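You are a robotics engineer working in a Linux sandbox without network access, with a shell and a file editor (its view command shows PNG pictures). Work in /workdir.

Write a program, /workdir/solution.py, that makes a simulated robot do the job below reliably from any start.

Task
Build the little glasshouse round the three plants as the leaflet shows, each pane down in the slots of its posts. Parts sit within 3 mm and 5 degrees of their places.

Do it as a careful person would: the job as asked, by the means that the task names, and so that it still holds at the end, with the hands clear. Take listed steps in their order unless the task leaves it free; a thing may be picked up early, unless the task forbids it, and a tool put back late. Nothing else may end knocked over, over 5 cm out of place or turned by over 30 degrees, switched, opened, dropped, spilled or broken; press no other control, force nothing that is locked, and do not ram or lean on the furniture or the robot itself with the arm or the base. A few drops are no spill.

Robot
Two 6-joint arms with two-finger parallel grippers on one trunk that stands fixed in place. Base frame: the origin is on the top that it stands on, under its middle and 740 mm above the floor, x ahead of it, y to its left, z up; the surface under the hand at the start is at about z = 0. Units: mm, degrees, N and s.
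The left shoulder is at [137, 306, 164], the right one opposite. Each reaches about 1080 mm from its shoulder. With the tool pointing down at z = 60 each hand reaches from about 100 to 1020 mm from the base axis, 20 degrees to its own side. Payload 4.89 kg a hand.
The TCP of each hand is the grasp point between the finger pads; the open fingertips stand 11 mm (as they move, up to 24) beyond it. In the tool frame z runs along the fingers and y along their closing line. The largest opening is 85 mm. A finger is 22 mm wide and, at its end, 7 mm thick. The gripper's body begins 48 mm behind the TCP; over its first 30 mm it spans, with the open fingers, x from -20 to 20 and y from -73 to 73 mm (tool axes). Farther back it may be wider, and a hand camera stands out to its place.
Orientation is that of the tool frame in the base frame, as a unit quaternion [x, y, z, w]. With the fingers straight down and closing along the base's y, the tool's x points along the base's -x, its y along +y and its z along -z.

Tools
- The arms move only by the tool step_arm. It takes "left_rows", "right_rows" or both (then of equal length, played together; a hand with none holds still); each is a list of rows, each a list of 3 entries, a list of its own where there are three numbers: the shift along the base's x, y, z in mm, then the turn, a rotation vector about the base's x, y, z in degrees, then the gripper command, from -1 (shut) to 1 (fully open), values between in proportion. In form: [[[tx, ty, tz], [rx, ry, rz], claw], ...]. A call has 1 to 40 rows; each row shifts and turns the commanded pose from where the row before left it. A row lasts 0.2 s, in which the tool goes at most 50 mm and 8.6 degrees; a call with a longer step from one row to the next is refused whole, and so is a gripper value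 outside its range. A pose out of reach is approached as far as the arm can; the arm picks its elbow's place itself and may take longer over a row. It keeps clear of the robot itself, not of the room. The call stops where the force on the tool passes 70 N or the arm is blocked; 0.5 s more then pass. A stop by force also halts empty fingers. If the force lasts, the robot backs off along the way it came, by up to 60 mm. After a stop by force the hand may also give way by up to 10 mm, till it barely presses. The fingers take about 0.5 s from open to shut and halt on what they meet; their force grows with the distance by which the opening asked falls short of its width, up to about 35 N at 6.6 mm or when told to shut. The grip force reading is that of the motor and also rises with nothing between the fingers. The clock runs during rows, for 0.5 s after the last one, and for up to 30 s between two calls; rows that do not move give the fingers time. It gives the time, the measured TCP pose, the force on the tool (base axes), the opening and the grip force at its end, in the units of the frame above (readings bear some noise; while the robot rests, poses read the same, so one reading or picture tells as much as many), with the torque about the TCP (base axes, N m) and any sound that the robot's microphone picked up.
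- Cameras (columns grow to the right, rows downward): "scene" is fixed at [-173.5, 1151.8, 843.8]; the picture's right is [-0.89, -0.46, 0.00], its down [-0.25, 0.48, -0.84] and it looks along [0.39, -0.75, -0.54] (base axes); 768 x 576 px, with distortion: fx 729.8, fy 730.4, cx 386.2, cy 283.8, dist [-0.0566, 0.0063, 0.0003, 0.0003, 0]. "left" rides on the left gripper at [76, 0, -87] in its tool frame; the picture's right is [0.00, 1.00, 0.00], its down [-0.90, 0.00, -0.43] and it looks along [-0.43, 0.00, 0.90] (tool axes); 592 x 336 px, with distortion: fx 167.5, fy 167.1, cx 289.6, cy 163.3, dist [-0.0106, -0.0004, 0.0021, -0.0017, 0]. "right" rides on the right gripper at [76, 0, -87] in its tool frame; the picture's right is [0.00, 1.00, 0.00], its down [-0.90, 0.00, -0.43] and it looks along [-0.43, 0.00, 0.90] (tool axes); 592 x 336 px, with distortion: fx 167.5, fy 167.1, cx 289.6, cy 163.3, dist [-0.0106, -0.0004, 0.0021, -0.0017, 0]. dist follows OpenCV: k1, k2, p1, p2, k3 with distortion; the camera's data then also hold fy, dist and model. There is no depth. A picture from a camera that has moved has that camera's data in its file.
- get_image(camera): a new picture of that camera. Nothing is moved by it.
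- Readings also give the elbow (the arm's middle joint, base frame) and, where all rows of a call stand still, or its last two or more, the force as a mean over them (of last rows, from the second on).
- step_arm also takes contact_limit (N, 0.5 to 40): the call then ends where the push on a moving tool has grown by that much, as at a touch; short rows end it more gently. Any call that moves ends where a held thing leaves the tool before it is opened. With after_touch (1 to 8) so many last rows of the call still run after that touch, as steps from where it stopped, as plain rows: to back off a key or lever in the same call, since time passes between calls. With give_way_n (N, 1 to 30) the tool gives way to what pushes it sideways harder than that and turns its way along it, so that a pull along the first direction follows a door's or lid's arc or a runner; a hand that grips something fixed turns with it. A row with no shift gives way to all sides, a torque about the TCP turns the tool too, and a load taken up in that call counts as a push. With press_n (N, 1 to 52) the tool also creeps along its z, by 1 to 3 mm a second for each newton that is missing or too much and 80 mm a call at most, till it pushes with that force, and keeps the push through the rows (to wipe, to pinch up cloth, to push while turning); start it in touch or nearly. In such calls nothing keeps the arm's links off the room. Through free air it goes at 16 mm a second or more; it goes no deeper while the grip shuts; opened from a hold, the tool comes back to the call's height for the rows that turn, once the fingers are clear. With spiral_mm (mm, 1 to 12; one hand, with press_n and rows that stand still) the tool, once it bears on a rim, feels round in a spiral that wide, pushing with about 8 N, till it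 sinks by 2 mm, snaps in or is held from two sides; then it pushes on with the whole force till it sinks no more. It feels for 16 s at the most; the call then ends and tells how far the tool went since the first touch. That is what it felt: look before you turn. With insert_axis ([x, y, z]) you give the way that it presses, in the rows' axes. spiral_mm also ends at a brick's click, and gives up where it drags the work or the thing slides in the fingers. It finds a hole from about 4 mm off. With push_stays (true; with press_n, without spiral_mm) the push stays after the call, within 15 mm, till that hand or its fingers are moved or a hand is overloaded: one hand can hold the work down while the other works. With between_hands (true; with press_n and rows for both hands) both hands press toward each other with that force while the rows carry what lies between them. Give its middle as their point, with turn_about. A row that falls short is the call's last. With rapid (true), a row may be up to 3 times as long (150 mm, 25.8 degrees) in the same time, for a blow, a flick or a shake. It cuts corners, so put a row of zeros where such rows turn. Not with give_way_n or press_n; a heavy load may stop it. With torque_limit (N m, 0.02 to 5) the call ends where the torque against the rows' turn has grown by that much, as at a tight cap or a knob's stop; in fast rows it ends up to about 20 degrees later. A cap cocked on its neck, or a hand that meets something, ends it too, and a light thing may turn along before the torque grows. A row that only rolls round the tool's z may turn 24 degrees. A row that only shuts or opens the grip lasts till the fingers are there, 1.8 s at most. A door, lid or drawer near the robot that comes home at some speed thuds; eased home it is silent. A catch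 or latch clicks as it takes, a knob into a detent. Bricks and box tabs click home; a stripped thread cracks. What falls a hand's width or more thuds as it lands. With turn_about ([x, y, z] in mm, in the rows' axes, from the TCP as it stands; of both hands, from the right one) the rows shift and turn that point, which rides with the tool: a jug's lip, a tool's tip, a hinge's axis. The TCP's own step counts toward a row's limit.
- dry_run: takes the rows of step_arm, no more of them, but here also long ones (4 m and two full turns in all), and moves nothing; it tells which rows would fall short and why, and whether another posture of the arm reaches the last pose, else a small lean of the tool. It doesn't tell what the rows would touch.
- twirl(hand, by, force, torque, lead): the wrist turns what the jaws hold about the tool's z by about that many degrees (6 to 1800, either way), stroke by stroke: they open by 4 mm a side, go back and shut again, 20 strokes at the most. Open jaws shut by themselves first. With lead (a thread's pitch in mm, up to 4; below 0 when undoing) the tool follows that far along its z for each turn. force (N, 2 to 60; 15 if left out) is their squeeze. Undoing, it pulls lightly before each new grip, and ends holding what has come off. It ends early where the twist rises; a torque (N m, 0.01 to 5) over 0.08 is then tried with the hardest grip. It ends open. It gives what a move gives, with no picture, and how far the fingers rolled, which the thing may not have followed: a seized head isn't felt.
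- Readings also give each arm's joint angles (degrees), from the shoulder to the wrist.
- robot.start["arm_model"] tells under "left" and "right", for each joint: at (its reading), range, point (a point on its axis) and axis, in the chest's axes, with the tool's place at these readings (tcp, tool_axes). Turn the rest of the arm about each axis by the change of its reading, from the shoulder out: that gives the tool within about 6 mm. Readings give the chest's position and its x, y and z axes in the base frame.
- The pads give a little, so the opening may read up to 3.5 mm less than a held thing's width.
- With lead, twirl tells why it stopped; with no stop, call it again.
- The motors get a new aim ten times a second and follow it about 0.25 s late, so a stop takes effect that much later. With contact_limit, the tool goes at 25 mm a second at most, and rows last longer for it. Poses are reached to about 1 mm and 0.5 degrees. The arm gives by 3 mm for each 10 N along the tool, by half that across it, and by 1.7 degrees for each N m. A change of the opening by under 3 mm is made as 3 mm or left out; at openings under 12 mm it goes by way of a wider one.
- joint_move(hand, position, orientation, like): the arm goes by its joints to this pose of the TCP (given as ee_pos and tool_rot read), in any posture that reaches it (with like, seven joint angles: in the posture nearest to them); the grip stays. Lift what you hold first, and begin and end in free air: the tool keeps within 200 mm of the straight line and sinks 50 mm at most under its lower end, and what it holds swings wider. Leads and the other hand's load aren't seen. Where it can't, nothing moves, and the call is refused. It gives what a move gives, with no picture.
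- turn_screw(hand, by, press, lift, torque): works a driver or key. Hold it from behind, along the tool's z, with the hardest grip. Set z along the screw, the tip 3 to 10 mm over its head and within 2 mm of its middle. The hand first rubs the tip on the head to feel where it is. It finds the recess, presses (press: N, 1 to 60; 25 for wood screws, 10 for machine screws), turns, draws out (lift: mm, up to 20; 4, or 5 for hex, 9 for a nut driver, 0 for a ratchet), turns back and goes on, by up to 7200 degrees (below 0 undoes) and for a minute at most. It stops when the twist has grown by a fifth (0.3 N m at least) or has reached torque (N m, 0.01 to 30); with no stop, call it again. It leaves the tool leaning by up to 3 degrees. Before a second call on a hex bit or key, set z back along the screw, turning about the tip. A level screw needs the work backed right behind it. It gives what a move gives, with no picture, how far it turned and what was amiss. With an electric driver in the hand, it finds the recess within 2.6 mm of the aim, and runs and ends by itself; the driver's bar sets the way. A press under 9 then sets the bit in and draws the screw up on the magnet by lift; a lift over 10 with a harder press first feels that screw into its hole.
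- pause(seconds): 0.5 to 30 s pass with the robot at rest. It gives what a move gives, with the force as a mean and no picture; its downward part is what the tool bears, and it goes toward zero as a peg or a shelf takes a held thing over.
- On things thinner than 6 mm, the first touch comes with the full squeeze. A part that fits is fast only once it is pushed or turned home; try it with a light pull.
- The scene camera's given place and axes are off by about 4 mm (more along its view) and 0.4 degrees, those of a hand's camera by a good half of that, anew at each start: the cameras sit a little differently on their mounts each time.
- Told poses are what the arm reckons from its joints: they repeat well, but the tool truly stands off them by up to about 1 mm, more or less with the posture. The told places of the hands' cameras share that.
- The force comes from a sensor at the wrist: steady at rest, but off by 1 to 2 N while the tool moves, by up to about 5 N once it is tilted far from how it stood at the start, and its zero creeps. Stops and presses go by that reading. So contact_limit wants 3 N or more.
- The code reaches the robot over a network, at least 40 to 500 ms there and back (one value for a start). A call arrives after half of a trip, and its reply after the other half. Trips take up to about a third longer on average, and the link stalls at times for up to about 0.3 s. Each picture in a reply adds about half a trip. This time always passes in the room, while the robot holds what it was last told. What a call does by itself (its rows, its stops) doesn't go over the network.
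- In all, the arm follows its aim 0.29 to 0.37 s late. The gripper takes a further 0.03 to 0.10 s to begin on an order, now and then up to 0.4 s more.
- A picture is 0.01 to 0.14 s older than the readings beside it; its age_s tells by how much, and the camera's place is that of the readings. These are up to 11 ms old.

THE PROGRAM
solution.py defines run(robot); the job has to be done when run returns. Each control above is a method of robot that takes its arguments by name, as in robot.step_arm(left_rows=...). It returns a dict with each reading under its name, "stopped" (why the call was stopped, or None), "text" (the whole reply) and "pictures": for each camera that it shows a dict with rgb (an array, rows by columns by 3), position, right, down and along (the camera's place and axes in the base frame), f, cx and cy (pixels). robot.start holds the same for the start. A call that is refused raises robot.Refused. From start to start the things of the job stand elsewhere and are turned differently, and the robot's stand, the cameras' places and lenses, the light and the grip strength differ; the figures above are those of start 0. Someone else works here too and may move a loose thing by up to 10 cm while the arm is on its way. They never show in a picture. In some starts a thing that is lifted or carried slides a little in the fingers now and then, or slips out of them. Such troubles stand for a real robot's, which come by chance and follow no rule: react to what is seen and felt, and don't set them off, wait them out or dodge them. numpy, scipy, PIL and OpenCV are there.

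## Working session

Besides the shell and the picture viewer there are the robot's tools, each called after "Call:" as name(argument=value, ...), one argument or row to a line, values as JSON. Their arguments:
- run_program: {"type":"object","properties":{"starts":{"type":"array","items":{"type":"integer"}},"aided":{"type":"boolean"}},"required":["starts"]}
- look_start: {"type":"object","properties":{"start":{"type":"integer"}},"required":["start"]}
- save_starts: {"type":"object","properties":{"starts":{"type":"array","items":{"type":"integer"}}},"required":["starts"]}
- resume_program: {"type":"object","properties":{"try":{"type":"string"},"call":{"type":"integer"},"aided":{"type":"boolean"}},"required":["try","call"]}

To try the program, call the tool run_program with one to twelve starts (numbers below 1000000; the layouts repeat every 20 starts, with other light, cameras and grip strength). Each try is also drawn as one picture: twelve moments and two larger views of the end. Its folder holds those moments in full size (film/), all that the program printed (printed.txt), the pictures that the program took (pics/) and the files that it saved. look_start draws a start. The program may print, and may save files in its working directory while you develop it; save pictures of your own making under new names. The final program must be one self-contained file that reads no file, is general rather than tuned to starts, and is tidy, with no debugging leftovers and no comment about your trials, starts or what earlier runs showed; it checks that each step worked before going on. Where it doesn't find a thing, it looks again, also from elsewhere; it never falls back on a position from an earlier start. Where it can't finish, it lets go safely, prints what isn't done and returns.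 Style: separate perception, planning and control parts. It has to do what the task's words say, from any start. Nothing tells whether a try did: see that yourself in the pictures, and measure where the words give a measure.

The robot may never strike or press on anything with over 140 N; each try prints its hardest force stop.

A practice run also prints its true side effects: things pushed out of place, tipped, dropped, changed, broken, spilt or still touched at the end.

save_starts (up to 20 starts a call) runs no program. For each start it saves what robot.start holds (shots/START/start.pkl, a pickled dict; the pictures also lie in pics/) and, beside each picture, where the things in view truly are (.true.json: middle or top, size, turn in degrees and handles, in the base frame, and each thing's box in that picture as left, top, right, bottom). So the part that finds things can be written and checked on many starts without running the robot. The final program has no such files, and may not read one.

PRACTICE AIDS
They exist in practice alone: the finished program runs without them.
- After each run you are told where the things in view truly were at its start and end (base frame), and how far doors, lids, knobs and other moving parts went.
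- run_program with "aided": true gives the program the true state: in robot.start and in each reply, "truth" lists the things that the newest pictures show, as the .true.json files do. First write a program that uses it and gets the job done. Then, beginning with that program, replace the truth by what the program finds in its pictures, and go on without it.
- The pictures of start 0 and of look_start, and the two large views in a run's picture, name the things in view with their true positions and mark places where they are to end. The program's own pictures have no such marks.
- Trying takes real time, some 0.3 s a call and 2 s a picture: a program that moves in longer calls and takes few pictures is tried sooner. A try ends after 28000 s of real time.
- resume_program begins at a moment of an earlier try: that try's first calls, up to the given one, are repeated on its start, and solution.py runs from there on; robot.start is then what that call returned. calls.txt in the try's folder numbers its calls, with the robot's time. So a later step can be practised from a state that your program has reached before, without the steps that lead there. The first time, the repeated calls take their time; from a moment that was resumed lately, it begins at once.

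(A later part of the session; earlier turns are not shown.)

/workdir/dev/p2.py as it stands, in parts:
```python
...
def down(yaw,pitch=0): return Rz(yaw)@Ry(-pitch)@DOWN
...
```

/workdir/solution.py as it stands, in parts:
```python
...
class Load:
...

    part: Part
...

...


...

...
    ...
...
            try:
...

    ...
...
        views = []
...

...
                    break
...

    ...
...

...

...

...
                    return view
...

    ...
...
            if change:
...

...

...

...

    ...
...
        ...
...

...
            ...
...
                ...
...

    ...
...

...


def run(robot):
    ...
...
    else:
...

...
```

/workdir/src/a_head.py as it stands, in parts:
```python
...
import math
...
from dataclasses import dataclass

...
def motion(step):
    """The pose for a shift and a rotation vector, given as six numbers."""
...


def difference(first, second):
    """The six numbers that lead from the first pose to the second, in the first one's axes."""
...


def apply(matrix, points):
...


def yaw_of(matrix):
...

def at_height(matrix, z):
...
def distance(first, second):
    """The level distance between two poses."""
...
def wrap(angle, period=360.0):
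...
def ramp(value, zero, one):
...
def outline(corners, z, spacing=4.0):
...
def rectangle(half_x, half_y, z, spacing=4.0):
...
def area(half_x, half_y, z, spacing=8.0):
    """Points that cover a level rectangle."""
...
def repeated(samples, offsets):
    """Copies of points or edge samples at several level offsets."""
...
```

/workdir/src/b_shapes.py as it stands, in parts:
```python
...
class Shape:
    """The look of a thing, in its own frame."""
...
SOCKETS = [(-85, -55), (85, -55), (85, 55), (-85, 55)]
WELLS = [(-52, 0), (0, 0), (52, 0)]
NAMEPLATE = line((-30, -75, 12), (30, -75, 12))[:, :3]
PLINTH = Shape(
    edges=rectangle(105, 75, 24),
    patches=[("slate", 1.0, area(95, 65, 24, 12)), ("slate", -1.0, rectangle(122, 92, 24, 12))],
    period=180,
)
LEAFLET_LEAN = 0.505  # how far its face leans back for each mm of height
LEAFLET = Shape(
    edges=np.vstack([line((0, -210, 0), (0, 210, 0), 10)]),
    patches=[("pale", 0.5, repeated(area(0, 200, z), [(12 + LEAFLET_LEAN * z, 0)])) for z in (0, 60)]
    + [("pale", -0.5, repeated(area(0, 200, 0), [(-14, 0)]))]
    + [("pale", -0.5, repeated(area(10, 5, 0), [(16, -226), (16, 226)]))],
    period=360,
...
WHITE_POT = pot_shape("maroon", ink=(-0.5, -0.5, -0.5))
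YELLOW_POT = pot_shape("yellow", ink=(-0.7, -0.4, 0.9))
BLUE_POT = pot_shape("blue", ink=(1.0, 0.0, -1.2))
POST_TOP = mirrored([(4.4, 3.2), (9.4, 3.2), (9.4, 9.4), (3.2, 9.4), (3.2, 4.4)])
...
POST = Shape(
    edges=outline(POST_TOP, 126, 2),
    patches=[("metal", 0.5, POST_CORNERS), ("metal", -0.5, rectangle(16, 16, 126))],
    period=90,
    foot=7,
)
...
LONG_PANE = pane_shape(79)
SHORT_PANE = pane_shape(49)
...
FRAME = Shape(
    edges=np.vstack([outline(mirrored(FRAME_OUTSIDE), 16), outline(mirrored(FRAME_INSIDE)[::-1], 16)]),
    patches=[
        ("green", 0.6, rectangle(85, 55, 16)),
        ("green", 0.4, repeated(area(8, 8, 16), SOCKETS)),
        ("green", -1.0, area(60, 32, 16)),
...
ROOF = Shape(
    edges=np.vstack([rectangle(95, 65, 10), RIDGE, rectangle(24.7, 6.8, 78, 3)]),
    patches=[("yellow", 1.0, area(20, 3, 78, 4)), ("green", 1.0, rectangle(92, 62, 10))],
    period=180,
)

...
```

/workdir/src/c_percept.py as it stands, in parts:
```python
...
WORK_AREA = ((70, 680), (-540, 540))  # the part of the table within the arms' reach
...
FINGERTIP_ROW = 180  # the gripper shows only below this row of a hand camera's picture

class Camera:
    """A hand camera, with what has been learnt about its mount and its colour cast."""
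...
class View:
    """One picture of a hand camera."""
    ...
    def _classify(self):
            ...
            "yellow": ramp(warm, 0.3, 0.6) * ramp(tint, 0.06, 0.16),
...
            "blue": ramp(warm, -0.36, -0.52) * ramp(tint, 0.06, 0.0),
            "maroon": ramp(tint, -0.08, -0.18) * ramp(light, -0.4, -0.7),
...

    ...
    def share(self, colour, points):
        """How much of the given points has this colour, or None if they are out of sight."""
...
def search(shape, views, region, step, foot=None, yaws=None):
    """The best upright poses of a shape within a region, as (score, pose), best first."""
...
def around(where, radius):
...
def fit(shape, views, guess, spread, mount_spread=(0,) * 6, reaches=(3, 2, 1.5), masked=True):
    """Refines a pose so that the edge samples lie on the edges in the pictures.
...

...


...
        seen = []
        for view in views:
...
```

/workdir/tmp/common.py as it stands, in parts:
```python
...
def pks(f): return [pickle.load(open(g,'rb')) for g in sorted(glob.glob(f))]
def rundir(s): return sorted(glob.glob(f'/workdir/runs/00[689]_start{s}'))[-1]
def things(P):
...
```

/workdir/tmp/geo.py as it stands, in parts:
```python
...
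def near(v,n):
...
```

```bash
cd /workdir && python - <<'E'
p='src/c_percept.py'; s=open(p).read()
s=s.replace('''            "blue": ramp''','''            "brass": ramp(warm, 0.1, 0.4),
            "blue": ramp''')
s=s.rstrip('\n')+'''


def fit_at_any_height(shape, view, guess, spread, heights, **options):
    """The best of several fits that begin at different heights, as (pose, share that agrees)."""
    fits = [fit(shape, [view], guess @ pose(z=z), spread, **options) for z in heights]
    where, _, agree = max(fits, key=lambda result: result[2])
    return where, agree


def nameplate_side(views, plinth):
    """The plinth's pose with its nameplate towards -y, or None if the views leave that open."""
    options, shares = [plinth, plinth @ pose(yaw=180)], []
    for option in options:
        seen = []
        for view in views:
            to_camera = apply(np.linalg.inv(option), view.position) - NAMEPLATE.mean(axis=0)
            pixels_high = -16 * view.picture["f"] * to_camera[1] / (to_camera @ to_camera)
            if pixels_high > 2:
                seen.append(view.share("brass", apply(option, NAMEPLATE)))
        seen = [share for share in seen if share is not None]
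        shares.append(np.mean(seen) if seen else 0.45)
    return options[np.argmax(shares)] if abs(shares[0] - shares[1]) > 0.25 else None


'''
open(p,'w').write(s)
E
cat > src/d_plan.py <<'E'
# ======================================================================================
# Planning
# ======================================================================================

CRUISE_HEIGHT = 265  # of the TCP; whatever it holds then passes over everything else
TURNING_ZONE = ((280, -230), (480, 300))  # here a held part can swing clear of the robot
WRIST_RANGE = 163  # how far the hand may turn from the arm's heading
WIDE_OPEN = 85


@dataclass(eq=False)
class Part:
    """A kind of part, and how it is handled."""

    name: str
    shape: Shape
    top: np.ndarray  # points on its upper surface
    least_score: float  # that a search must give it from close by
    grips: list  # poses of the hand in the part's frame
    opening: float  # of the fingers, to reach round it and to let it go
    width: float  # what the opening reads while it is held
    entry: float  # how deep it goes into its seat
    closing: float = 0.0  # the opening that is asked for to hold it
    push: float = 8.0  # N
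    may_tilt: bool = False  # whether its weight can turn it in the fingers


def pot(name, shape):
    return Part(name, shape, area(20, 20, 65), 1.1, [pose(z=42)], 62, 43, 18, closing=39, push=7)


def pane(name, shape, half_length):
    return Part(name, shape, area(half_length, 2, 99), 0.5, [pose(z=90)], 22, 4, 108, push=6)


POTS = [
    pot("white pot", WHITE_POT),
    pot("yellow pot", YELLOW_POT),
    pot("blue pot", BLUE_POT),
]
CORNER_POST = Part("corner post", POST, area(10, 10, 126), 0.7, [pose(z=101)], 40, 20, 18, push=10)
LONG_WALL = pane("long pane", LONG_PANE, 79)
SHORT_WALL = pane("short pane", SHORT_PANE, 49)
EAVES_FRAME = Part(
    name="eaves frame",
    shape=FRAME,
    top=rectangle(95, 65, 16, 8)[:, :3],
    least_score=0.7,
    grips=[pose(y=55, z=26.5), pose(y=-55, z=26.5)],
    opening=36,
    width=12,
    entry=8,
    may_tilt=True,
)
GABLED_ROOF = Part(
    name="roof",
    shape=ROOF,
    top=np.vstack([area(95, 65, 35), area(95, 30, 60), area(25, 7, 78)]),
    least_score=0.9,
    grips=[pose(z=84)],
    opening=40,
    width=14,
    entry=7,
    may_tilt=True,
)
PLINTH_TOP = area(105, 75, 24)
LEAFLET_FACE = np.vstack([area(0, 210, z) + (LEAFLET_LEAN * z, 0, 0) for z in range(0, 270, 15)])


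@dataclass(eq=False)
class Step:
    """One step of the leaflet."""

    part: Part
    place: np.ndarray  # in the plinth's frame
    guide: Shape  # what shows where that place is, once the earlier steps are done


STEPS = [
    *[Step(part, pose(*well, 6), PLINTH) for part, well in zip(POTS, WELLS)],
    *[Step(CORNER_POST, pose(*socket, 6), PLINTH) for socket in SOCKETS],
    *[Step(LONG_WALL, pose(0, y, 24), PLINTH_WITH_POSTS) for y in (-55, 55)],
    *[Step(SHORT_WALL, pose(x, 0, 24, 90), PLINTH_WITH_POSTS) for x in (-85, 85)],
    Step(EAVES_FRAME, pose(z=124), PLINTH_WITH_POSTS),
    Step(GABLED_ROOF, pose(z=133), PLINTH_WITH_FRAME),
]


@dataclass(eq=False)
class Item:
    """A part where it was last seen."""

    part: Part
    pose: np.ndarray

    def top(self):
        return apply(self.pose, self.part.top)


class Reach:
    """What the geometry of one arm allows."""

    WRIST_OFFSET, WRIST_BACK, WRIST_ABOVE = 133.3, 100, 242
    SHOULDER_HEIGHT, STRETCHED = 164, 805

    def __init__(self, side):
        self.side, self.base = side, np.array([60.0, 420.0 * side])

    def heading(self, where):
        """The hand's yaw at this spot when the wrist is in the middle of its range."""
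        x, y = where[:2, 3] - self.base
        offset = math.asin(min(1.0, self.WRIST_OFFSET / math.hypot(x, y)))
        return math.degrees(math.atan2(y, x) + self.side * offset)

    def wrist_turn(self, hand):
        return wrap(yaw_of(hand) - self.heading(hand))

    def cruise(self, hand):
        """The upright hand at cruise height, or as high as the arm gets at this spot."""
        radius = np.linalg.norm(hand[:2, 3] - self.base)
        ahead = math.sqrt(max(0.0, radius**2 - self.WRIST_OFFSET**2)) - self.WRIST_BACK
        rise = math.sqrt(max(0.0, self.STRETCHED**2 - ahead**2))
        height = min(CRUISE_HEIGHT, self.SHOULDER_HEIGHT + rise - self.WRIST_ABOVE)
        return pose(*hand[:2, 3], height, yaw_of(hand))

    def route(self, start, goal):
        """Poses that lead up from the start, across, and to cruise height above the goal."""
        turn = self.wrist_turn(goal) - self.wrist_turn(start)
        if distance(start, goal) < 130 and abs(turn) < 25:
            return [self.cruise(start), self.cruise(goal)]
        (leaving, first), (arriving, last) = self._way_out(start), self._way_out(goal)
        count = max(1, math.ceil(abs(last[2] - first[2]) / 60))
        turning = [pose(x, y, CRUISE_HEIGHT, yaw) for x, y, yaw in np.linspace(first, last, count + 1)]
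        return leaving + turning + arriving[::-1]

    def _way_out(self, hand):
        """Poses on the way to the turning zone, and the x, y and unwrapped yaw on arrival."""
        spot = np.clip(hand[:2, 3], *TURNING_ZONE)
        heading = self.heading(pose(*spot))
        yaw = self.heading(hand) + self.wrist_turn(hand)
        first = np.r_[hand[:2, 3], yaw]
        last = np.r_[spot, np.clip(yaw, heading - WRIST_RANGE, heading + WRIST_RANGE)]
        x, y, yaw = first + (last - first) * 50 / max(50.0, distance(hand, pose(*spot)))
        return [self.cruise(hand), self.cruise(pose(x, y, 0, yaw))], last


def clearance(hand, opening, obstacles):
    """The least distance between obstacle points and a hand that comes straight down."""
    boxes = [  # middle in x, half sizes in x and y, lower end
        (0, 11, opening / 2 + 14, -24),  # fingers
        (0, 20, opening / 2 + 31, 18),  # knuckles
        (0, 40, opening / 5 + 55, 45),  # body
        (-72, 33, 30, 65),  # camera
    ]
    x, y, z = apply(np.linalg.inv(hand), obstacles).T
    return min(
        np.max([np.abs(x - middle) - half_x, np.abs(y) - half_y, low - z], axis=0).min()
        for middle, half_x, half_y, low in boxes
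    )


def equivalents(where, period):
    """The poses in which a part looks the same."""
    return [where @ pose(yaw=yaw) for yaw in np.arange(0, 360, period or 10)]


def ranked_poses(reach, options, grip, opening, obstacles):
    """The best few poses of a part for the hand's room and its wrist, as (merit, pose)."""
    ranked = []
    for option in options:
        turn = abs(reach.wrist_turn(option @ grip))
        room = clearance(option @ grip, opening, obstacles)
        if turn < WRIST_RANGE:
            ranked.append((min(room, 40) + 5 * min(room - 5, 0) - 0.03 * turn, option))
    return sorted(ranked, key=lambda entry: -entry[0])[:4]


def transfers(reach, item, place, round_item, round_place):
    """Ways to take an item to its place, best first, as (its pose, grip, its pose in place)."""
    part, ways = item.part, []
    for grip in part.grips:
        sources = equivalents(item.pose, part.shape.period)
        targets = equivalents(place, part.shape.period or 180)
        pairs = itertools.product(
            ranked_poses(reach, sources, grip, part.opening, round_item),
            ranked_poses(reach, targets, grip, part.opening, round_place),
        )
        ways += [(a + b, source, grip, target) for (a, source), (b, target) in pairs]
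    return [way[1:] for way in sorted(ways, key=lambda way: -way[0])]


def survey_poses(again):
    """Hand poses whose pictures together cover the work area; other ones for a second round."""
    spots = [(520, 330, 0), (330, 330, 15), (320, 60, 15), (300, -210, 15), (500, -210, 0), (520, 60, 0)]
    shift = (-25, -50, -30) if again else (0, 0, 0)
    return [motion(np.r_[np.add((x, y, 330), shift), 0, pitch, 0]) for x, y, pitch in spots]


def calibration_poses(reach, plinth):
    """For each side of the plinth, poses that look across it; the first shows its face too."""
    sides = [plinth @ pose(z=175, yaw=yaw) for yaw in (0, 90, 180, 270)]
    offsets = [(30,), (-110, -80, 30)] * 2
    ordered = sorted(zip(sides, offsets), key=lambda entry: reach.wrist_turn(entry[0]))
    return [[side @ pose(x=x) for x in options] for side, options in ordered]


E
cat > src/e_control.py <<'E'
# ======================================================================================
# Control
# ======================================================================================

TOOL_TO_HAND = np.diag([-1.0, 1.0, -1.0])
PARKING_WAY = [(480, 60, 400, 0), (380, 70, 600, -30), (200, 150, 680, -40)]  # for the left arm


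class Setback(Exception):
    """Something did not go as planned; the step may be tried again."""


class Arm:
    """One arm with its gripper and camera."""

    def __init__(self, robot, name):
        self.robot, self.name, self.reading = robot, name, robot.start
        self.reach = Reach(side=1 if name == "left" else -1)
        self.camera = Camera()
        self.opening = WIDE_OPEN

    @property
    def pose(self):
        matrix = pose(*self.reading[f"{self.name}_ee_pos"])
        tool = Rotation.from_quat(self.reading[f"{self.name}_tool_rot"])
        matrix[:3, :3] = tool.as_matrix() @ TOOL_TO_HAND
        return matrix

    @property
    def gap(self):
        return self.reading[f"{self.name}_finger_gap"]

    def look(self):
        picture = self.robot.get_image(camera=self.name)["pictures"][self.name]
        return View(self.camera, picture, self.gap)

    def _row(self, step=(0,) * 6):
        claw = min(1.0, self.opening / 42.6 - 1)
        return [[float(v) for v in step[:3]], [float(v) for v in step[3:]], claw]

    def _rows(self, poses, stride=40, turn=8):
        rows = []
        for start, goal in zip([self.pose, *poses], poses):
            shift = goal[:3, 3] - start[:3, 3]
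            spin = Rotation.from_matrix(goal[:3, :3] @ start[:3, :3].T).as_rotvec(degrees=True)
            count = math.ceil(max(np.linalg.norm(shift) / stride, np.linalg.norm(spin) / turn))
            track = np.round(np.linspace(0, np.r_[shift, spin], count + 1), 1)
            rows += [self._row(step) for step in np.diff(track, axis=0) if step.any()]
        return rows

    def _play(self, rows, **options):
        """Plays rows; returns why they were stopped, or None."""
        for first in range(0, len(rows), 40):
            batch = {f"{self.name}_rows": rows[first : first + 40]}
            self.reading = self.robot.step_arm(**batch, **options)
            if self.reading["stopped"]:
                return self.reading["stopped"]
        return None

    def can_follow(self, poses):
        if self.name == "right" and min(where[1, 3] for where in poses) < -260:
            return False  # its elbow would swing out to the wall
        rows = self._rows(poses, stride=200, turn=65)
        reply = self.robot.dry_run(**{f"{self.name}_rows": rows[:40] or [self._row()]})
        return not any("short" in key for key in reply)

    def move(self, *poses, stride=40):
        """Goes through free air."""
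        stopped = self._play(self._rows(poses, stride) + [self._row()])
        if stopped:
            raise Setback(f"the {self.name} arm was stopped: {stopped}")
        if np.linalg.norm(difference(self.pose, poses[-1])[:3]) > 10:
            raise Setback(f"the {self.name} arm fell short of its goal")

    def travel(self, goal):
        """Goes by way of cruise height to above the goal."""
        self.move(*self.reach.route(self.pose, goal))

    def align(self, goal):
        """Takes out the last fraction of a millimetre."""
        for _ in range(4):
            error = np.abs(difference(self.pose, goal))
            if (error < (0.35, 0.35, 0.8, 0.2, 0.2, 0.2)).all():
                return
            self._play(self._rows([goal]) or [self._row()])

    def lower(self, height, force, stride=2):
        """Goes straight down to a height; returns whether a touch stopped it before."""
        rows = self._rows([at_height(self.pose, height)], stride)
        return self._play(rows, contact_limit=force) is not None

    def feel_for_seat(self, force):
        self._play([self._row()] * 2, press_n=force, spiral_mm=4)

    def set_opening(self, opening):
        if opening != self.opening:
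            self.opening = opening
            self._play([self._row()])

    def holds(self, part):
        return abs(self.gap - part.width) < 2.2

    def _parking_way(self):
        side = self.reach.side
        return [pose(x, side * y, z, side * yaw) for x, y, z, yaw in PARKING_WAY]

    def park(self):
        """Folds the arm up high, out of the other one's way."""
        way = self._parking_way()
        self.move(*self.reach.route(self.pose, way[0])[:-2], *way)

    def unpark(self):
        self.move(*self._parking_way()[::-1])


E
cat > src/f_job.py <<'E'
# ======================================================================================
# The job
# ======================================================================================

TRIES_PER_STEP = 8
SHIFT_AND_TURN = (5, 5, 0, 0, 0, 15)  # the spread of a fit that follows a search


@dataclass(eq=False)
class Load:
    """A part in the fingers."""

    part: Part
    in_hand: np.ndarray  # its pose in the hand's frame
    source: np.ndarray  # where it was taken from

    def hand_for(self, where):
        return where @ np.linalg.inv(self.in_hand)


class Builder:
    """Works through the steps with one arm, while the other one waits out of the way."""

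    def __init__(self, robot):
        self.arm, self.spare = Arm(robot, "left"), Arm(robot, "right")
        self.steps = list(STEPS)  # still to do
        self.done = []
        self.plinth = None
        self.leaflet = None
        self.loose = []
        self.load = None
        self.surveys = 0

    def build(self):
        self.retry(self.clear_the_way)
        self.retry(self.survey)
        while self.steps:
            self.retry(self.do_step)

    def retry(self, action):
        for _ in range(TRIES_PER_STEP):
            try:
                return action()
            except Setback as setback:
                print(f"Setback: {setback}.")
                self.free_the_hand()
        raise Setback("there were too many setbacks")

    def do_step(self):
        step = self.steps[0]
        item, grip, place = self.choose_transfer(step)
        self.pick_up(item, grip)
        self.set_down(self.carry(step, place))
        self.let_go()
        self.inspect(step)
        self.done.append(self.steps.pop(0))

    # ---- arms ----

    def clear_the_way(self):
        for arm in (self.arm, self.spare):
            arm.move(at_height(arm.pose, 340))
        self.arm.move(survey_poses(again=False)[0])
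        self.spare.park()

    def change_arms(self):
        self.arm.park()
        self.arm, self.spare = self.spare, self.arm
        self.arm.unpark()
        if not self.arm.camera.calibrated:
            self.calibrate([])
        self.overlook(self.steps[0].guide)

    # ---- finding things ----

    def survey(self):
        """Looks over the whole work area and notes where everything stands."""
        if self.arm.name != "left":
            self.change_arms()
        self.arm.set_opening(WIDE_OPEN)
        poses = survey_poses(again=self.surveys % 2)
        self.surveys += 1
        if self.arm.pose[2, 3] < 300:
            self.arm.travel(poses[0])
        views = []
        for hand in poses:
            self.arm.move(hand)
            views.append(self.arm.look())
        self.leaflet = search(LEAFLET, views, WORK_AREA, 5, yaws=range(-30, 31, 2))[0][1]
        if not self.arm.camera.calibrated:
            score, self.plinth = search(PLINTH, views, WORK_AREA, 5)[0]
            if score < 1.3:
                raise Setback("the plinth is not in sight")
            self.calibrate(views)
        self.note_loose_parts(views)

    def calibrate(self, survey_views):
        """Measures the plinth and the camera's mount together, from four sides."""
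        arm, views = self.arm, []
        leaflet = apply(self.leaflet, LEAFLET_FACE)
        for options in calibration_poses(arm.reach, self.plinth):
            for hand in options:
                way = [*arm.reach.route(arm.pose, hand), hand]
                free = clearance(hand, WIDE_OPEN, leaflet) > 15
                if free and abs(arm.reach.wrist_turn(hand)) < WRIST_RANGE and arm.can_follow(way):
                    arm.move(*way)
                    views.append(arm.look())
                    break
        if len(views) < 2:
            raise Setback("the plinth cannot be looked at from two sides")
        _, guess = search(PLINTH, views, around(self.plinth, 120), 2, yaws=self.plinth_yaws())[0]
        plinth, mount, agree = fit(PLINTH, views, guess, SHIFT_AND_TURN, MOUNT_SPREAD, (4, 3, 2, 1.5))
        if agree < 0.4:
            raise Setback("the plinth's edges do not show clearly")
        arm.camera.mount = mount
        if survey_views:
            plinth = nameplate_side(views + survey_views, plinth)
            if plinth is None:
                raise Setback("the plinth's nameplate is not in sight")
        self.plinth, arm.camera.calibrated = plinth, True

    def plinth_yaws(self):
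        return yaw_of(self.plinth) + np.arange(-60, 61, 1.5)

    def note_loose_parts(self, views):
        self.loose = []
        for part, count in Counter(step.part for step in self.steps).items():
            found = search(part.shape, views, WORK_AREA, 2 if len(part.top) < 50 else 3)
            for score, where in found:
                if count and score > 0.6 * part.least_score and not self.is_taken(where):
                    self.loose.append(Item(part, where))
                    count -= 1

    def is_taken(self, where, but=None):
        """Whether another known thing stands at this spot."""
        tops = [item.top() for item in self.loose if item is not but]
        points = np.vstack([apply(self.plinth, PLINTH_TOP), *tops])
        return np.linalg.norm(points[:, :2] - where[:2, 3], axis=1).min() < 12

    def sight(self, item):
        """Looks for an item at and round its last place; returns how far it was off."""
        part, view = item.part, self.arm.look()
        found = search(part.shape, [view], around(item.pose, 130), 1.5, foot=item.pose[2, 3])
        here = [where for score, where in found if score > part.least_score]
        here = [w for w in here if distance(w, item.pose) < 12 or not self.is_taken(w, but=item)]
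        if not here:
            self.loose.remove(item)
            raise Setback(f"the {part.name} is not where it was")
        spread = SHIFT_AND_TURN if part.shape.period else (5, 5, 0, 0, 0, 0)
        where, _, _ = fit(part.shape, [view], min(here, key=lambda w: distance(w, item.pose)), spread)
        turn = wrap(yaw_of(where) - yaw_of(item.pose), part.shape.period) if part.shape.period else 0
        moved = distance(where, item.pose) + abs(turn)
        item.pose = pose(*where[:3, 3], yaw_of(item.pose) + turn)
        return moved

    def find_plinth(self, view, guide):
        """Measures the plinth again; returns whether it showed."""
        found = search(PLINTH, [view], around(self.plinth, 120), 4, yaws=self.plinth_yaws())
        guesses = [self.plinth] + [where for score, where in found[:1] if score > 1.4]
        fits = [fit(guide, [view], guess, (2, 2, 0, 0, 0, 1)) for guess in guesses]
        where, _, agree = max(fits, key=lambda result: result[2])
        if agree > 0.4:
            self.plinth = where
        return agree > 0.4

    def overlook(self, guide, height=220):
        """Looks down on the middle of the plinth and measures it; returns the view."""
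        arm = self.arm
        yaws = (yaw_of(arm.pose), arm.reach.heading(self.plinth))
        for offset, yaw in itertools.product((40, 0, -40), yaws):
            hand = pose(*self.plinth[:2, 3], height, yaw) @ pose(x=offset)
            way = [*arm.reach.route(arm.pose, hand), hand]
            if abs(arm.reach.wrist_turn(hand)) < WRIST_RANGE and arm.can_follow(way):
                arm.move(*way)
                arm.set_opening(WIDE_OPEN)
                view = arm.look()
                if self.find_plinth(view, guide):
                    return view
        raise Setback("the plinth does not show from above")

    # ---- fetching ----

    def obstacles(self, but):
        placed = [Item(step.part, self.plinth @ step.place) for step in self.done]
        tops = [item.top() for item in placed + self.loose if item is not but]
        return np.vstack([apply(self.leaflet, LEAFLET_FACE), *tops])

    def choose_transfer(self, step):
        """An item for this step, the grip on it and its place, within reach of the working arm."""
        if not any(item.part is step.part for item in self.loose):
            self.survey()
        item = next((item for item in self.loose if item.part is step.part), None)
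        if item is None:
            raise Setback(f"no {step.part.name} is in sight")
        for change in (False, True):
            if change:
                self.change_arms()
            arm, others = self.arm, self.obstacles(but=item)
            everything = np.vstack([others, apply(self.plinth, PLINTH_TOP)])
            place = self.plinth @ step.place
            for source, grip, target in transfers(arm.reach, item, place, everything, others):
                pick, put = source @ grip, target @ grip
                way = [*arm.reach.route(arm.pose, pick), pick, *arm.reach.route(pick, put), put]
                if arm.can_follow(way):
                    item.pose = source
                    return item, grip, np.linalg.inv(self.plinth) @ target
        raise Setback(f"neither arm reaches the {step.part.name}")

    def pick_up(self, item, grip):
        arm, part = self.arm, item.part
        arm.travel(item.pose @ grip)
        arm.set_opening(WIDE_OPEN)
        if self.sight(item) > 20:
            raise Setback(f"the {part.name} has been moved")
        arm.set_opening(part.opening)
        arm.move(pose(z=60) @ item.pose @ grip)
        if self.sight(item) > 7:
            raise Setback(f"the {part.name} has been moved")
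        hand = item.pose @ grip
        arm.align(pose(z=60) @ hand)
        if arm.lower(hand[2, 3], force=6, stride=5):
            raise Setback(f"the fingers met something on their way to the {part.name}")
        arm.align(hand)
        arm.set_opening(part.closing)
        if not arm.holds(part):
            arm.set_opening(part.opening)
            raise Setback(f"the fingers did not close on the {part.name}")

        self.load = Load(part, np.linalg.inv(arm.pose) @ item.pose, item.pose)
        self.measure_load(arm.look(), (1.5, 1, 0.5, 0, 0, 1), heights=[0])
        self.loose.remove(item)
        arm.move(pose(z=25) @ arm.pose, stride=10)

    def measure_load(self, view, spread, heights):
        """Finds how the part sits in the fingers."""
        arm, load = self.arm, self.load
        if not arm.holds(load.part):
            raise Setback(f"the {load.part.name} has slipped out")
        guess, masked = arm.pose @ load.in_hand, load.part.shape is not POST
        where, agree = fit_at_any_height(load.part.shape, view, guess, spread, heights, masked=masked)
        if agree > 0.3:
            load.in_hand = np.linalg.inv(arm.pose) @ where

    # ---- placing ----

    def carry(self, step, place):
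        """Brings the load to just above its place; returns that place as it was seen from there."""
        arm, load, part = self.arm, self.load, self.load.part
        arm.travel(load.hand_for(self.plinth @ place))
        spread = (1, 0.5, 5, 5, 2, 0.5) if part.may_tilt else (0.3, 0.3, 5, 0, 0, 0.3)
        if part.may_tilt:
            self.measure_load(arm.look(), spread, heights=(0, -4, -8, -12))
        arm.move(pose(z=part.entry + 22) @ load.hand_for(self.plinth @ place))
        view = arm.look()
        self.measure_load(view, spread, heights=(0, -4, -8, -12))
        if not part.may_tilt:
            self.find_plinth(view, step.guide)
        return self.plinth @ place

    def set_down(self, where):
        """Lowers the load by touch until it is all the way down in its seat."""
        arm, part = self.arm, self.load.part
        hand = self.load.hand_for(where)
        arm.move(pose(z=part.entry + 12) @ hand)
        arm.align(pose(z=part.entry + 12) @ hand)
        seat = hand[2, 3]
        for attempt in range(5):
            touched = arm.lower(seat - 8, part.push)
            if not arm.holds(part):
                raise Setback(f"the {part.name} has slipped out")
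            if not touched:
                raise Setback(f"the {part.name} met nothing at its place")
            height = arm.pose[2, 3] - seat
            if height < 2 or (attempt > 0 and height < min(part.entry / 2, 12)):
                return
            if attempt > 0 and height > part.entry - 4:
                arm.feel_for_seat(part.push + 2)
        raise Setback(f"the {part.name} does not go into its seat")

    def let_go(self):
        part, self.load = self.load.part, None
        self.arm.set_opening(part.opening)
        self.arm.move(pose(z=50) @ self.arm.pose, stride=20)

    def inspect(self, step):
        """Checks from above that the part has stayed in its place."""
        part, place = step.part, self.plinth @ step.place
        top = apply(place, part.top)[:, 2].max()
        view = self.overlook(step.guide, height=max(180, top + 85))
        place = self.plinth @ step.place
        spread = (1, 1, 5, 0, 0, 2 if part.shape.period else 0)
        where, agree = fit_at_any_height(part.shape, view, place, spread, heights=(0, 6, 12))
        self.last_inspection = (agree, difference(place, where))

    def free_the_hand(self):
        """After a setback, puts a part that is still held back where it came from."""
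        if self.load is None:
            return
        arm, load = self.arm, self.load
        if arm.holds(load.part):
            try:
                arm.travel(load.hand_for(load.source))
                self.set_down(load.source)
            except Setback:
                arm.lower(25, force=5)
        self.loose.append(Item(load.part, load.source))
        self.let_go()


def run(robot):
    builder = Builder(robot)
    try:
        builder.build()
    except (Setback, robot.Refused) as reason:
        print(f"Stopped, because {reason}.")
        print("Not done: " + ", ".join(step.part.name for step in builder.steps) + ".")
    else:
        print("The glasshouse is built.")
E
python - <<'E'
p='/workdir/src/b_shapes.py'; s=open(p).read()
s=s.rstrip('\n')+'''

POST_TOPS = repeated(outline(POST_TOP, 132, 2), SOCKETS)
PLINTH_WITH_POSTS = Shape(np.vstack([PLINTH.edges, POST_TOPS]), [], period=180)
PLINTH_WITH_FRAME = Shape(np.vstack([PLINTH.edges, FRAME.edges + (0, 0, 124, 0, 0, 0)]), [], period=180)


'''
open(p,'w').write(s)
p='/workdir/src/a_head.py'; s=open(p).read()
s=s.replace("from dataclasses import dataclass, field","from collections import Counter\nfrom dataclasses import dataclass")
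open(p,'w').write(s)
p='/workdir/src/c_percept.py'; s=open(p).read()
s=s.replace('''FINGERTIP_ROW = 180''','''MOUNT_SPREAD = (3, 3, 3, 0.4, 0.4, 0.4)  # how far a camera may sit from its told pose
FINGERTIP_ROW = 180''')
open(p,'w').write(s)
E
cat > dev/hooks.py <<'E'

# ---------------- development logging (not part of the final program) ----------------
import pickle, time
class D: truth=None; n=0; b=None; tag='x'; log=None; save=True
def _log(*a):
    print(*a,file=D.log,flush=True)
class Proxy:
    def __init__(s,r): s.r=r; s.start=r.start; s.Refused=r.Refused
    def step_arm(s,**kw):
        rep=s.r.step_arm(**kw); h='left' if 'left_rows' in kw else 'right'
        if rep.get('truth'): D.truth=rep['truth']
        opt={k:v for k,v in kw.items() if 'rows' not in k}
        if opt or rep['stopped']: _log('    call',h[0],'t',rep['clock'],opt,rep[h+'_ee_pos'],'F',rep[h+'_wrist_force'],'M',rep[h+'_moment'],'gap',rep[h+'_finger_gap'],(rep['stopped'] or '')[:90],[(k,v) for k,v in rep.items() if not k.startswith(('left','right','chest')) and k not in('stopped','text','clock','truth','pictures')] or '')
        return rep
    def dry_run(s,**kw):
        rep=s.r.dry_run(**kw); bad=[(k,str(v)[:150]) for k,v in rep.items() if 'short' in k]
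        if bad: _log('    dry',len(list(kw.values())[0]),bad)
        return rep
    def get_image(s,camera):
        rep=s.r.get_image(camera=camera); D.truth=rep.get('truth')
        p=dict(rep['pictures'][camera]); p['truth']=D.truth
        p['tcp']={a.name:(a.pose[:3,3],a.pose[:3,:3]@TOOL_TO_HAND,a.gap) for a in(D.b.arm,D.b.spare)}
        p['mount']=D.b.arm.camera.mount; p['plinth']=D.b.plinth; p['step']=len(D.b.done); p['table']=D.b.arm.camera.table_colours[:]
        p['in_hand']=D.b.load.in_hand if D.b.load else None
        if D.save: pickle.dump(p,open('x%03d_%s_%02d%s.pkl'%(D.n,camera,len(D.b.done),D.tag),'wb'))
        D.n+=1
        return rep
NAMES={'white pot':'houseleek','yellow pot':'small spiky','blue pot':'small red','eaves frame':'eaves'}
def _true(name,near):
    L=[t for t in D.truth or [] if NAMES.get(name,name) in t['name'] and 'holder' not in t['name']]
    return min(L,key=lambda t:np.hypot(*(np.array(t['centre'][:2])-near[:2,3]))) if L else None
def _r(v): return np.round(v,1).tolist()
def _wrap(name,before=None,after=None,tag=None):
    f=getattr(Builder,name)
    def g(self,*a,**k):
        old=D.tag; D.tag=tag or old
        if before: before(self,*a,**k)
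        try: r=f(self,*a,**k)
        except Setback as e:
            if name=='do_step': _log('  SETBACK',e)
            raise
        finally: D.tag=old
        if after: after(self,r,*a,**k)
        return r
    setattr(Builder,name,g)
def _err(name,w,per):
    t=_true(name,w)
    if not t: return None
    return _r([*(w[:2,3]-t['centre'][:2]),wrap(yaw_of(w)-t['yaw'],per) if per else 0])
def _pre_set(b,where):
    pl=_true('plinth',where)
    if pl: D.pl=pl
    part=b.load.part; est=b.arm.pose@b.load.in_hand; t=_true(part.name,est)
    if t and hasattr(D,'pl'):
        P=pose(*D.pl['centre'][:2],0,D.pl['yaw']); tp=P@np.linalg.inv(b.plinth)@where
        T=pose(*t['centre'][:2],t['foot_top_z'][0],t['yaw']); T=where@np.linalg.inv(est)@T
        e=difference(tp,T); per=part.shape.period
        _log('  AIM',part.name,'err',_r(e[:3]),_r(wrap(e[5],per)) if per else 0,'tilt',t['tilt'],'in_hand',_r(difference(np.eye(4),b.load.in_hand)))
def _post_inspect(b,r,step):
    w=b.plinth@step.place; t=_true(step.part.name,w); pl=_true('plinth',w); s=''
    if t and pl:
        tp=pose(*pl['centre'][:2],0,pl['yaw'])@step.place; e=difference(tp,pose(*t['centre'][:2],t['foot_top_z'][0],t['yaw'])); per=step.part.shape.period
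        s='true %s %s tilt %s'%(_r(e[:3]),_r(wrap(e[5],per)) if per else 0,t['tilt'])
    _log('  DONE',step.part.name,s)
_wrap('do_step',before=lambda b:_log('STEP',len(b.done),b.steps[0].part.name,b.arm.name,'t',b.arm.reading['clock']))
_wrap('survey',tag='survey',after=lambda b,r:_log('  survey',[(i.part.name[:6],_r(i.pose[:2,3])) for i in b.loose],'leaflet',_r(b.leaflet[:2,3])))
_wrap('calibrate',tag='cal',after=lambda b,r,v:_log('  cal',b.arm.name,_r(b.arm.camera.mount),'plinth',_r(b.plinth[:2,3]),round(yaw_of(b.plinth)),'err',_err('plinth',b.plinth,360)))
_wrap('sight',tag='sight',after=lambda b,r,i:_log('  sight moved %.1f err'%r,_err(i.part.name,i.pose,i.part.shape.period)))
_wrap('pick_up',tag='grip'); _wrap('carry',tag='held'); _wrap('change_arms',before=lambda b:_log('  CHANGE ARMS'))
_wrap('set_down',before=_pre_set); _wrap('inspect',tag='done',after=_post_inspect)
_fit=fit_at_any_height
def fit_at_any_height(shape,view,guess,*a,**k):
    w,ag=_fit(shape,view,guess,*a,**k); _log('  fit',D.tag,'agree %.2f'%ag,_r(difference(guess,w))); return w,ag
_fp=Builder.find_plinth
def _find_plinth(b,*a,**k):
    old=b.plinth; r=_fp(b,*a,**k); _log('  plinth',D.tag,r,_r(difference(old,b.plinth)[[0,1,5]]),'err',_err('plinth',b.plinth,360)); return r
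Builder.find_plinth=_find_plinth
_init=Builder.__init__
def _i(b,robot): _init(b,robot); D.b=b
Builder.__init__=_i
_run=run
def run(robot):
    D.log=open('log.txt','w'); t=time.process_time()
    _run(Proxy(robot)); _log('END t',D.b.arm.reading['clock'],'cpu %.0f'%(time.process_time()-t),'pictures',D.n)
E
cat > mk.sh <<'E'
#!/bin/bash
cd /workdir
if [ "$1" = final ]; then cat src/[a-z]_*.py > solution.py; else cat src/[a-z]_*.py dev/hooks.py $2 > solution.py; fi
python -c "import solution" && wc -l solution.py
E
chmod +x mk.sh; ./mk.sh; python -c "
import sys; sys.path.insert(0,'tmp')
from common import *
p=pks(rundir(20)+'/*cal0.pkl')[0]; print(p['truth'][0]); print({t['name'] for t in things(pks(rundir(20)+'/*survey.pkl'))})"
```

```text
1212 solution.py
{'name': 'slate plinth', 'centre': [213.0, 101.0, 12.0], 'size': [210.0, 150.0, 24.0], 'yaw': -67.0, 'tilt': 0, 'foot_top_z': [0.0, 24.0]}
{'glasshouse leaflet', 'pane holder', 'gabled roof', 'corner post holder', 'corner post', 'slate plinth', 'small red-tipped echeveria', 'long pane', 'small spiky haworthia', 'small maroon houseleek', 'short pane', 'eaves frame'}
```

Call:
run_program(
  starts=[20,21],
  aided=true,
)

```text
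start 20: the program ran to its end; ended at 803 s after 456 calls; force stops 0; side effects: case pane2 is still touched; picture: runs/010_start20/film.png
truly, at the start (base frame, mm): slate plinth middle [213.0, 101.0, 12.0], turned -67.0 degrees; small maroon houseleek middle [422.0, 75.0, 31.0], turned -149.0 degrees; small spiky haworthia middle [516.0, 135.0, 33.0], turned -52.0 degrees; small red-tipped echeveria middle [492.0, 219.0, 29.0], turned -31.0 degrees; corner post middle [498.0, 451.0, 70.0], turned -90.0 degrees; corner post middle [499.0, 401.0, 70.0], turned -90.0 degrees; corner post middle [499.0, 351.0, 70.0], turned -90.0 degrees; corner post middle [499.0, 301.0, 70.0], turned -90.0 degrees; long pane middle [423.0, 369.0, 56.0], turned -93.0 degrees; long pane middle [383.0, 371.0, 56.0], turned -93.0 degrees; short pane middle [343.0, 373.0, 56.0], turned -93.0 degrees; short pane middle [303.0, 375.0, 56.0], turned -93.0 degrees; eaves frame middle [248.0, -245.0, 8.0], turned 46.0 degrees; gabled roof middle [496.0, -188.0, 39.0], turned -94.0 degrees; glasshouse leaflet middle [687.0, 1.0, 133.0], turned -90.0 degrees; corner post holder middle [499.0, 376.0, 11.0], turned -90.0 degrees
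truly, at the end (base frame, mm): slate plinth middle [213.0, 101.0, 12.0], turned -67.0 degrees; small maroon houseleek middle [191.0, 149.0, 37.0], turned 124.0 degrees; small spiky haworthia middle [213.0, 102.0, 39.0], turned -38.0 degrees; small red-tipped echeveria middle [232.0, 53.0, 35.0], turned 171.0 degrees; corner post middle [297.0, 44.0, 69.0], turned -157.0 degrees; corner post middle [230.0, 200.0, 69.0], turned -67.0 degrees; corner post middle [129.0, 158.0, 69.0], turned -156.0 degrees; corner post middle [195.0, 2.0, 69.0], turned -68.0 degrees; long pane middle [163.0, 80.0, 74.0], turned 113.0 degrees; long pane middle [380.0, 371.0, 55.0], turned -93.0 degrees; short pane middle [348.0, 373.0, 55.0], turned -93.0 degrees; short pane middle [308.0, 375.0, 55.0], turned -93.0 degrees; eaves frame middle [248.0, -245.0, 8.0], turned 46.0 degrees; gabled roof middle [496.0, -188.0, 39.0], turned -94.0 degrees; pane holder middle [364.0, 372.0, 11.0], turned -93.0 degrees; corner post holder middle [497.0, 376.0, 11.0], turned -89.0 degrees
Setback: the blue pot is not where it was.
Setback: the blue pot is not where it was.
Setback: the blue pot is not where it was.
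Setback: the blue pot is not where it was.
Setback: the long pane met nothing at its place.
Setback: the fingers met something on their way to the long pane.
Setback: the fingers met something on their way to the long pane.
Setback: the fingers met something on their way to the long pane.
Setback: the fingers met something on their way to the long pane.
Setback: the fingers met something on their way to the long pane.
Setback: the fingers met something on their way to the long pane.
Setback: the fingers met something on their way to the long pane.
Stopped, because there were too many setbacks.
Not done: long pane, short pane, short pane, eaves frame, roof.

start 21: the program ran to its end; ended at 221 s after 131 calls; force stops 0; side effects: case plant1 is still touched; picture: runs/010_start21/film.png
truly, at the start (base frame, mm): slate plinth middle [296.0, -24.0, 12.0], turned -93.0 degrees; small maroon houseleek middle [129.0, -116.0, 31.0], turned -170.0 degrees; small spiky haworthia middle [463.0, -59.0, 33.0], turned -179.0 degrees; small red-tipped echeveria middle [580.0, 98.0, 29.0], turned -131.0 degrees; corner post middle [475.0, 235.0, 70.0], turned -90.0 degrees; corner post middle [475.0, 185.0, 70.0], turned -90.0 degrees; corner post middle [476.0, 135.0, 70.0], turned -90.0 degrees; corner post middle [476.0, 85.0, 70.0], turned -90.0 degrees; long pane middle [366.0, 245.0, 56.0], turned -74.0 degrees; long pane middle [328.0, 234.0, 56.0], turned -74.0 degrees; short pane middle [289.0, 223.0, 56.0], turned -74.0 degrees; short pane middle [251.0, 212.0, 56.0], turned -74.0 degrees; eaves frame middle [234.0, -320.0, 8.0], turned -111.0 degrees; gabled roof middle [442.0, -307.0, 39.0], turned -87.0 degrees; glasshouse leaflet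 middle [631.0, -184.0, 133.0], turned -90.0 degrees; potted yellow-green haworthia middle [682.0, 280.0, 39.0], turned -81.0 degrees
truly, at the end (base frame, mm): slate plinth middle [296.0, -24.0, 12.0], turned -93.0 degrees; small maroon houseleek middle [300.0, 28.0, 37.0], turned -60.0 degrees; small spiky haworthia middle [518.0, -51.0, 22.0], turned 179.0 degrees; small red-tipped echeveria middle [580.0, 98.0, 29.0], turned -131.0 degrees; corner post middle [475.0, 235.0, 70.0], turned -90.0 degrees; corner post middle [475.0, 185.0, 70.0], turned -90.0 degrees; corner post middle [476.0, 135.0, 70.0], turned -90.0 degrees; corner post middle [476.0, 85.0, 70.0], turned -90.0 degrees; long pane middle [366.0, 245.0, 56.0], turned -74.0 degrees; long pane middle [328.0, 234.0, 56.0], turned -74.0 degrees; short pane middle [289.0, 223.0, 56.0], turned -74.0 degrees; short pane middle [251.0, 212.0, 56.0], turned -74.0 degrees; eaves frame middle [234.0, -320.0, 8.0], turned -111.0 degrees; gabled roof middle [442.0, -307.0, 39.0], turned -87.0 degrees; glasshouse leaflet middle [631.0, -184.0, 133.0], turned -90.0 degrees; corner post holder middle [475.0, 160.0, 11.0], turned -90.0 degrees
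Setback: the left arm was stopped: stopped in row 12 (left hand): the held thing left the tool; the commanded pose is now the measured one.
Setback: the yellow pot has been moved.
Setback: the yellow pot has been moved.
Setback: the fingers met something on their way to the yellow pot.
Setback: the left arm was stopped: stopped in row 3 (left hand): the held thing left the tool; the commanded pose is now the measured one.
Setback: the yellow pot has been moved.
Setback: the fingers met something on their way to the yellow pot.
Setback: the fingers met something on their way to the yellow pot.
Stopped, because there were too many setbacks.
Not done: yellow pot, blue pot, corner post, corner post, corner post, corner post, long pane, long pane, short pane, short pane, eaves frame, roof.
```

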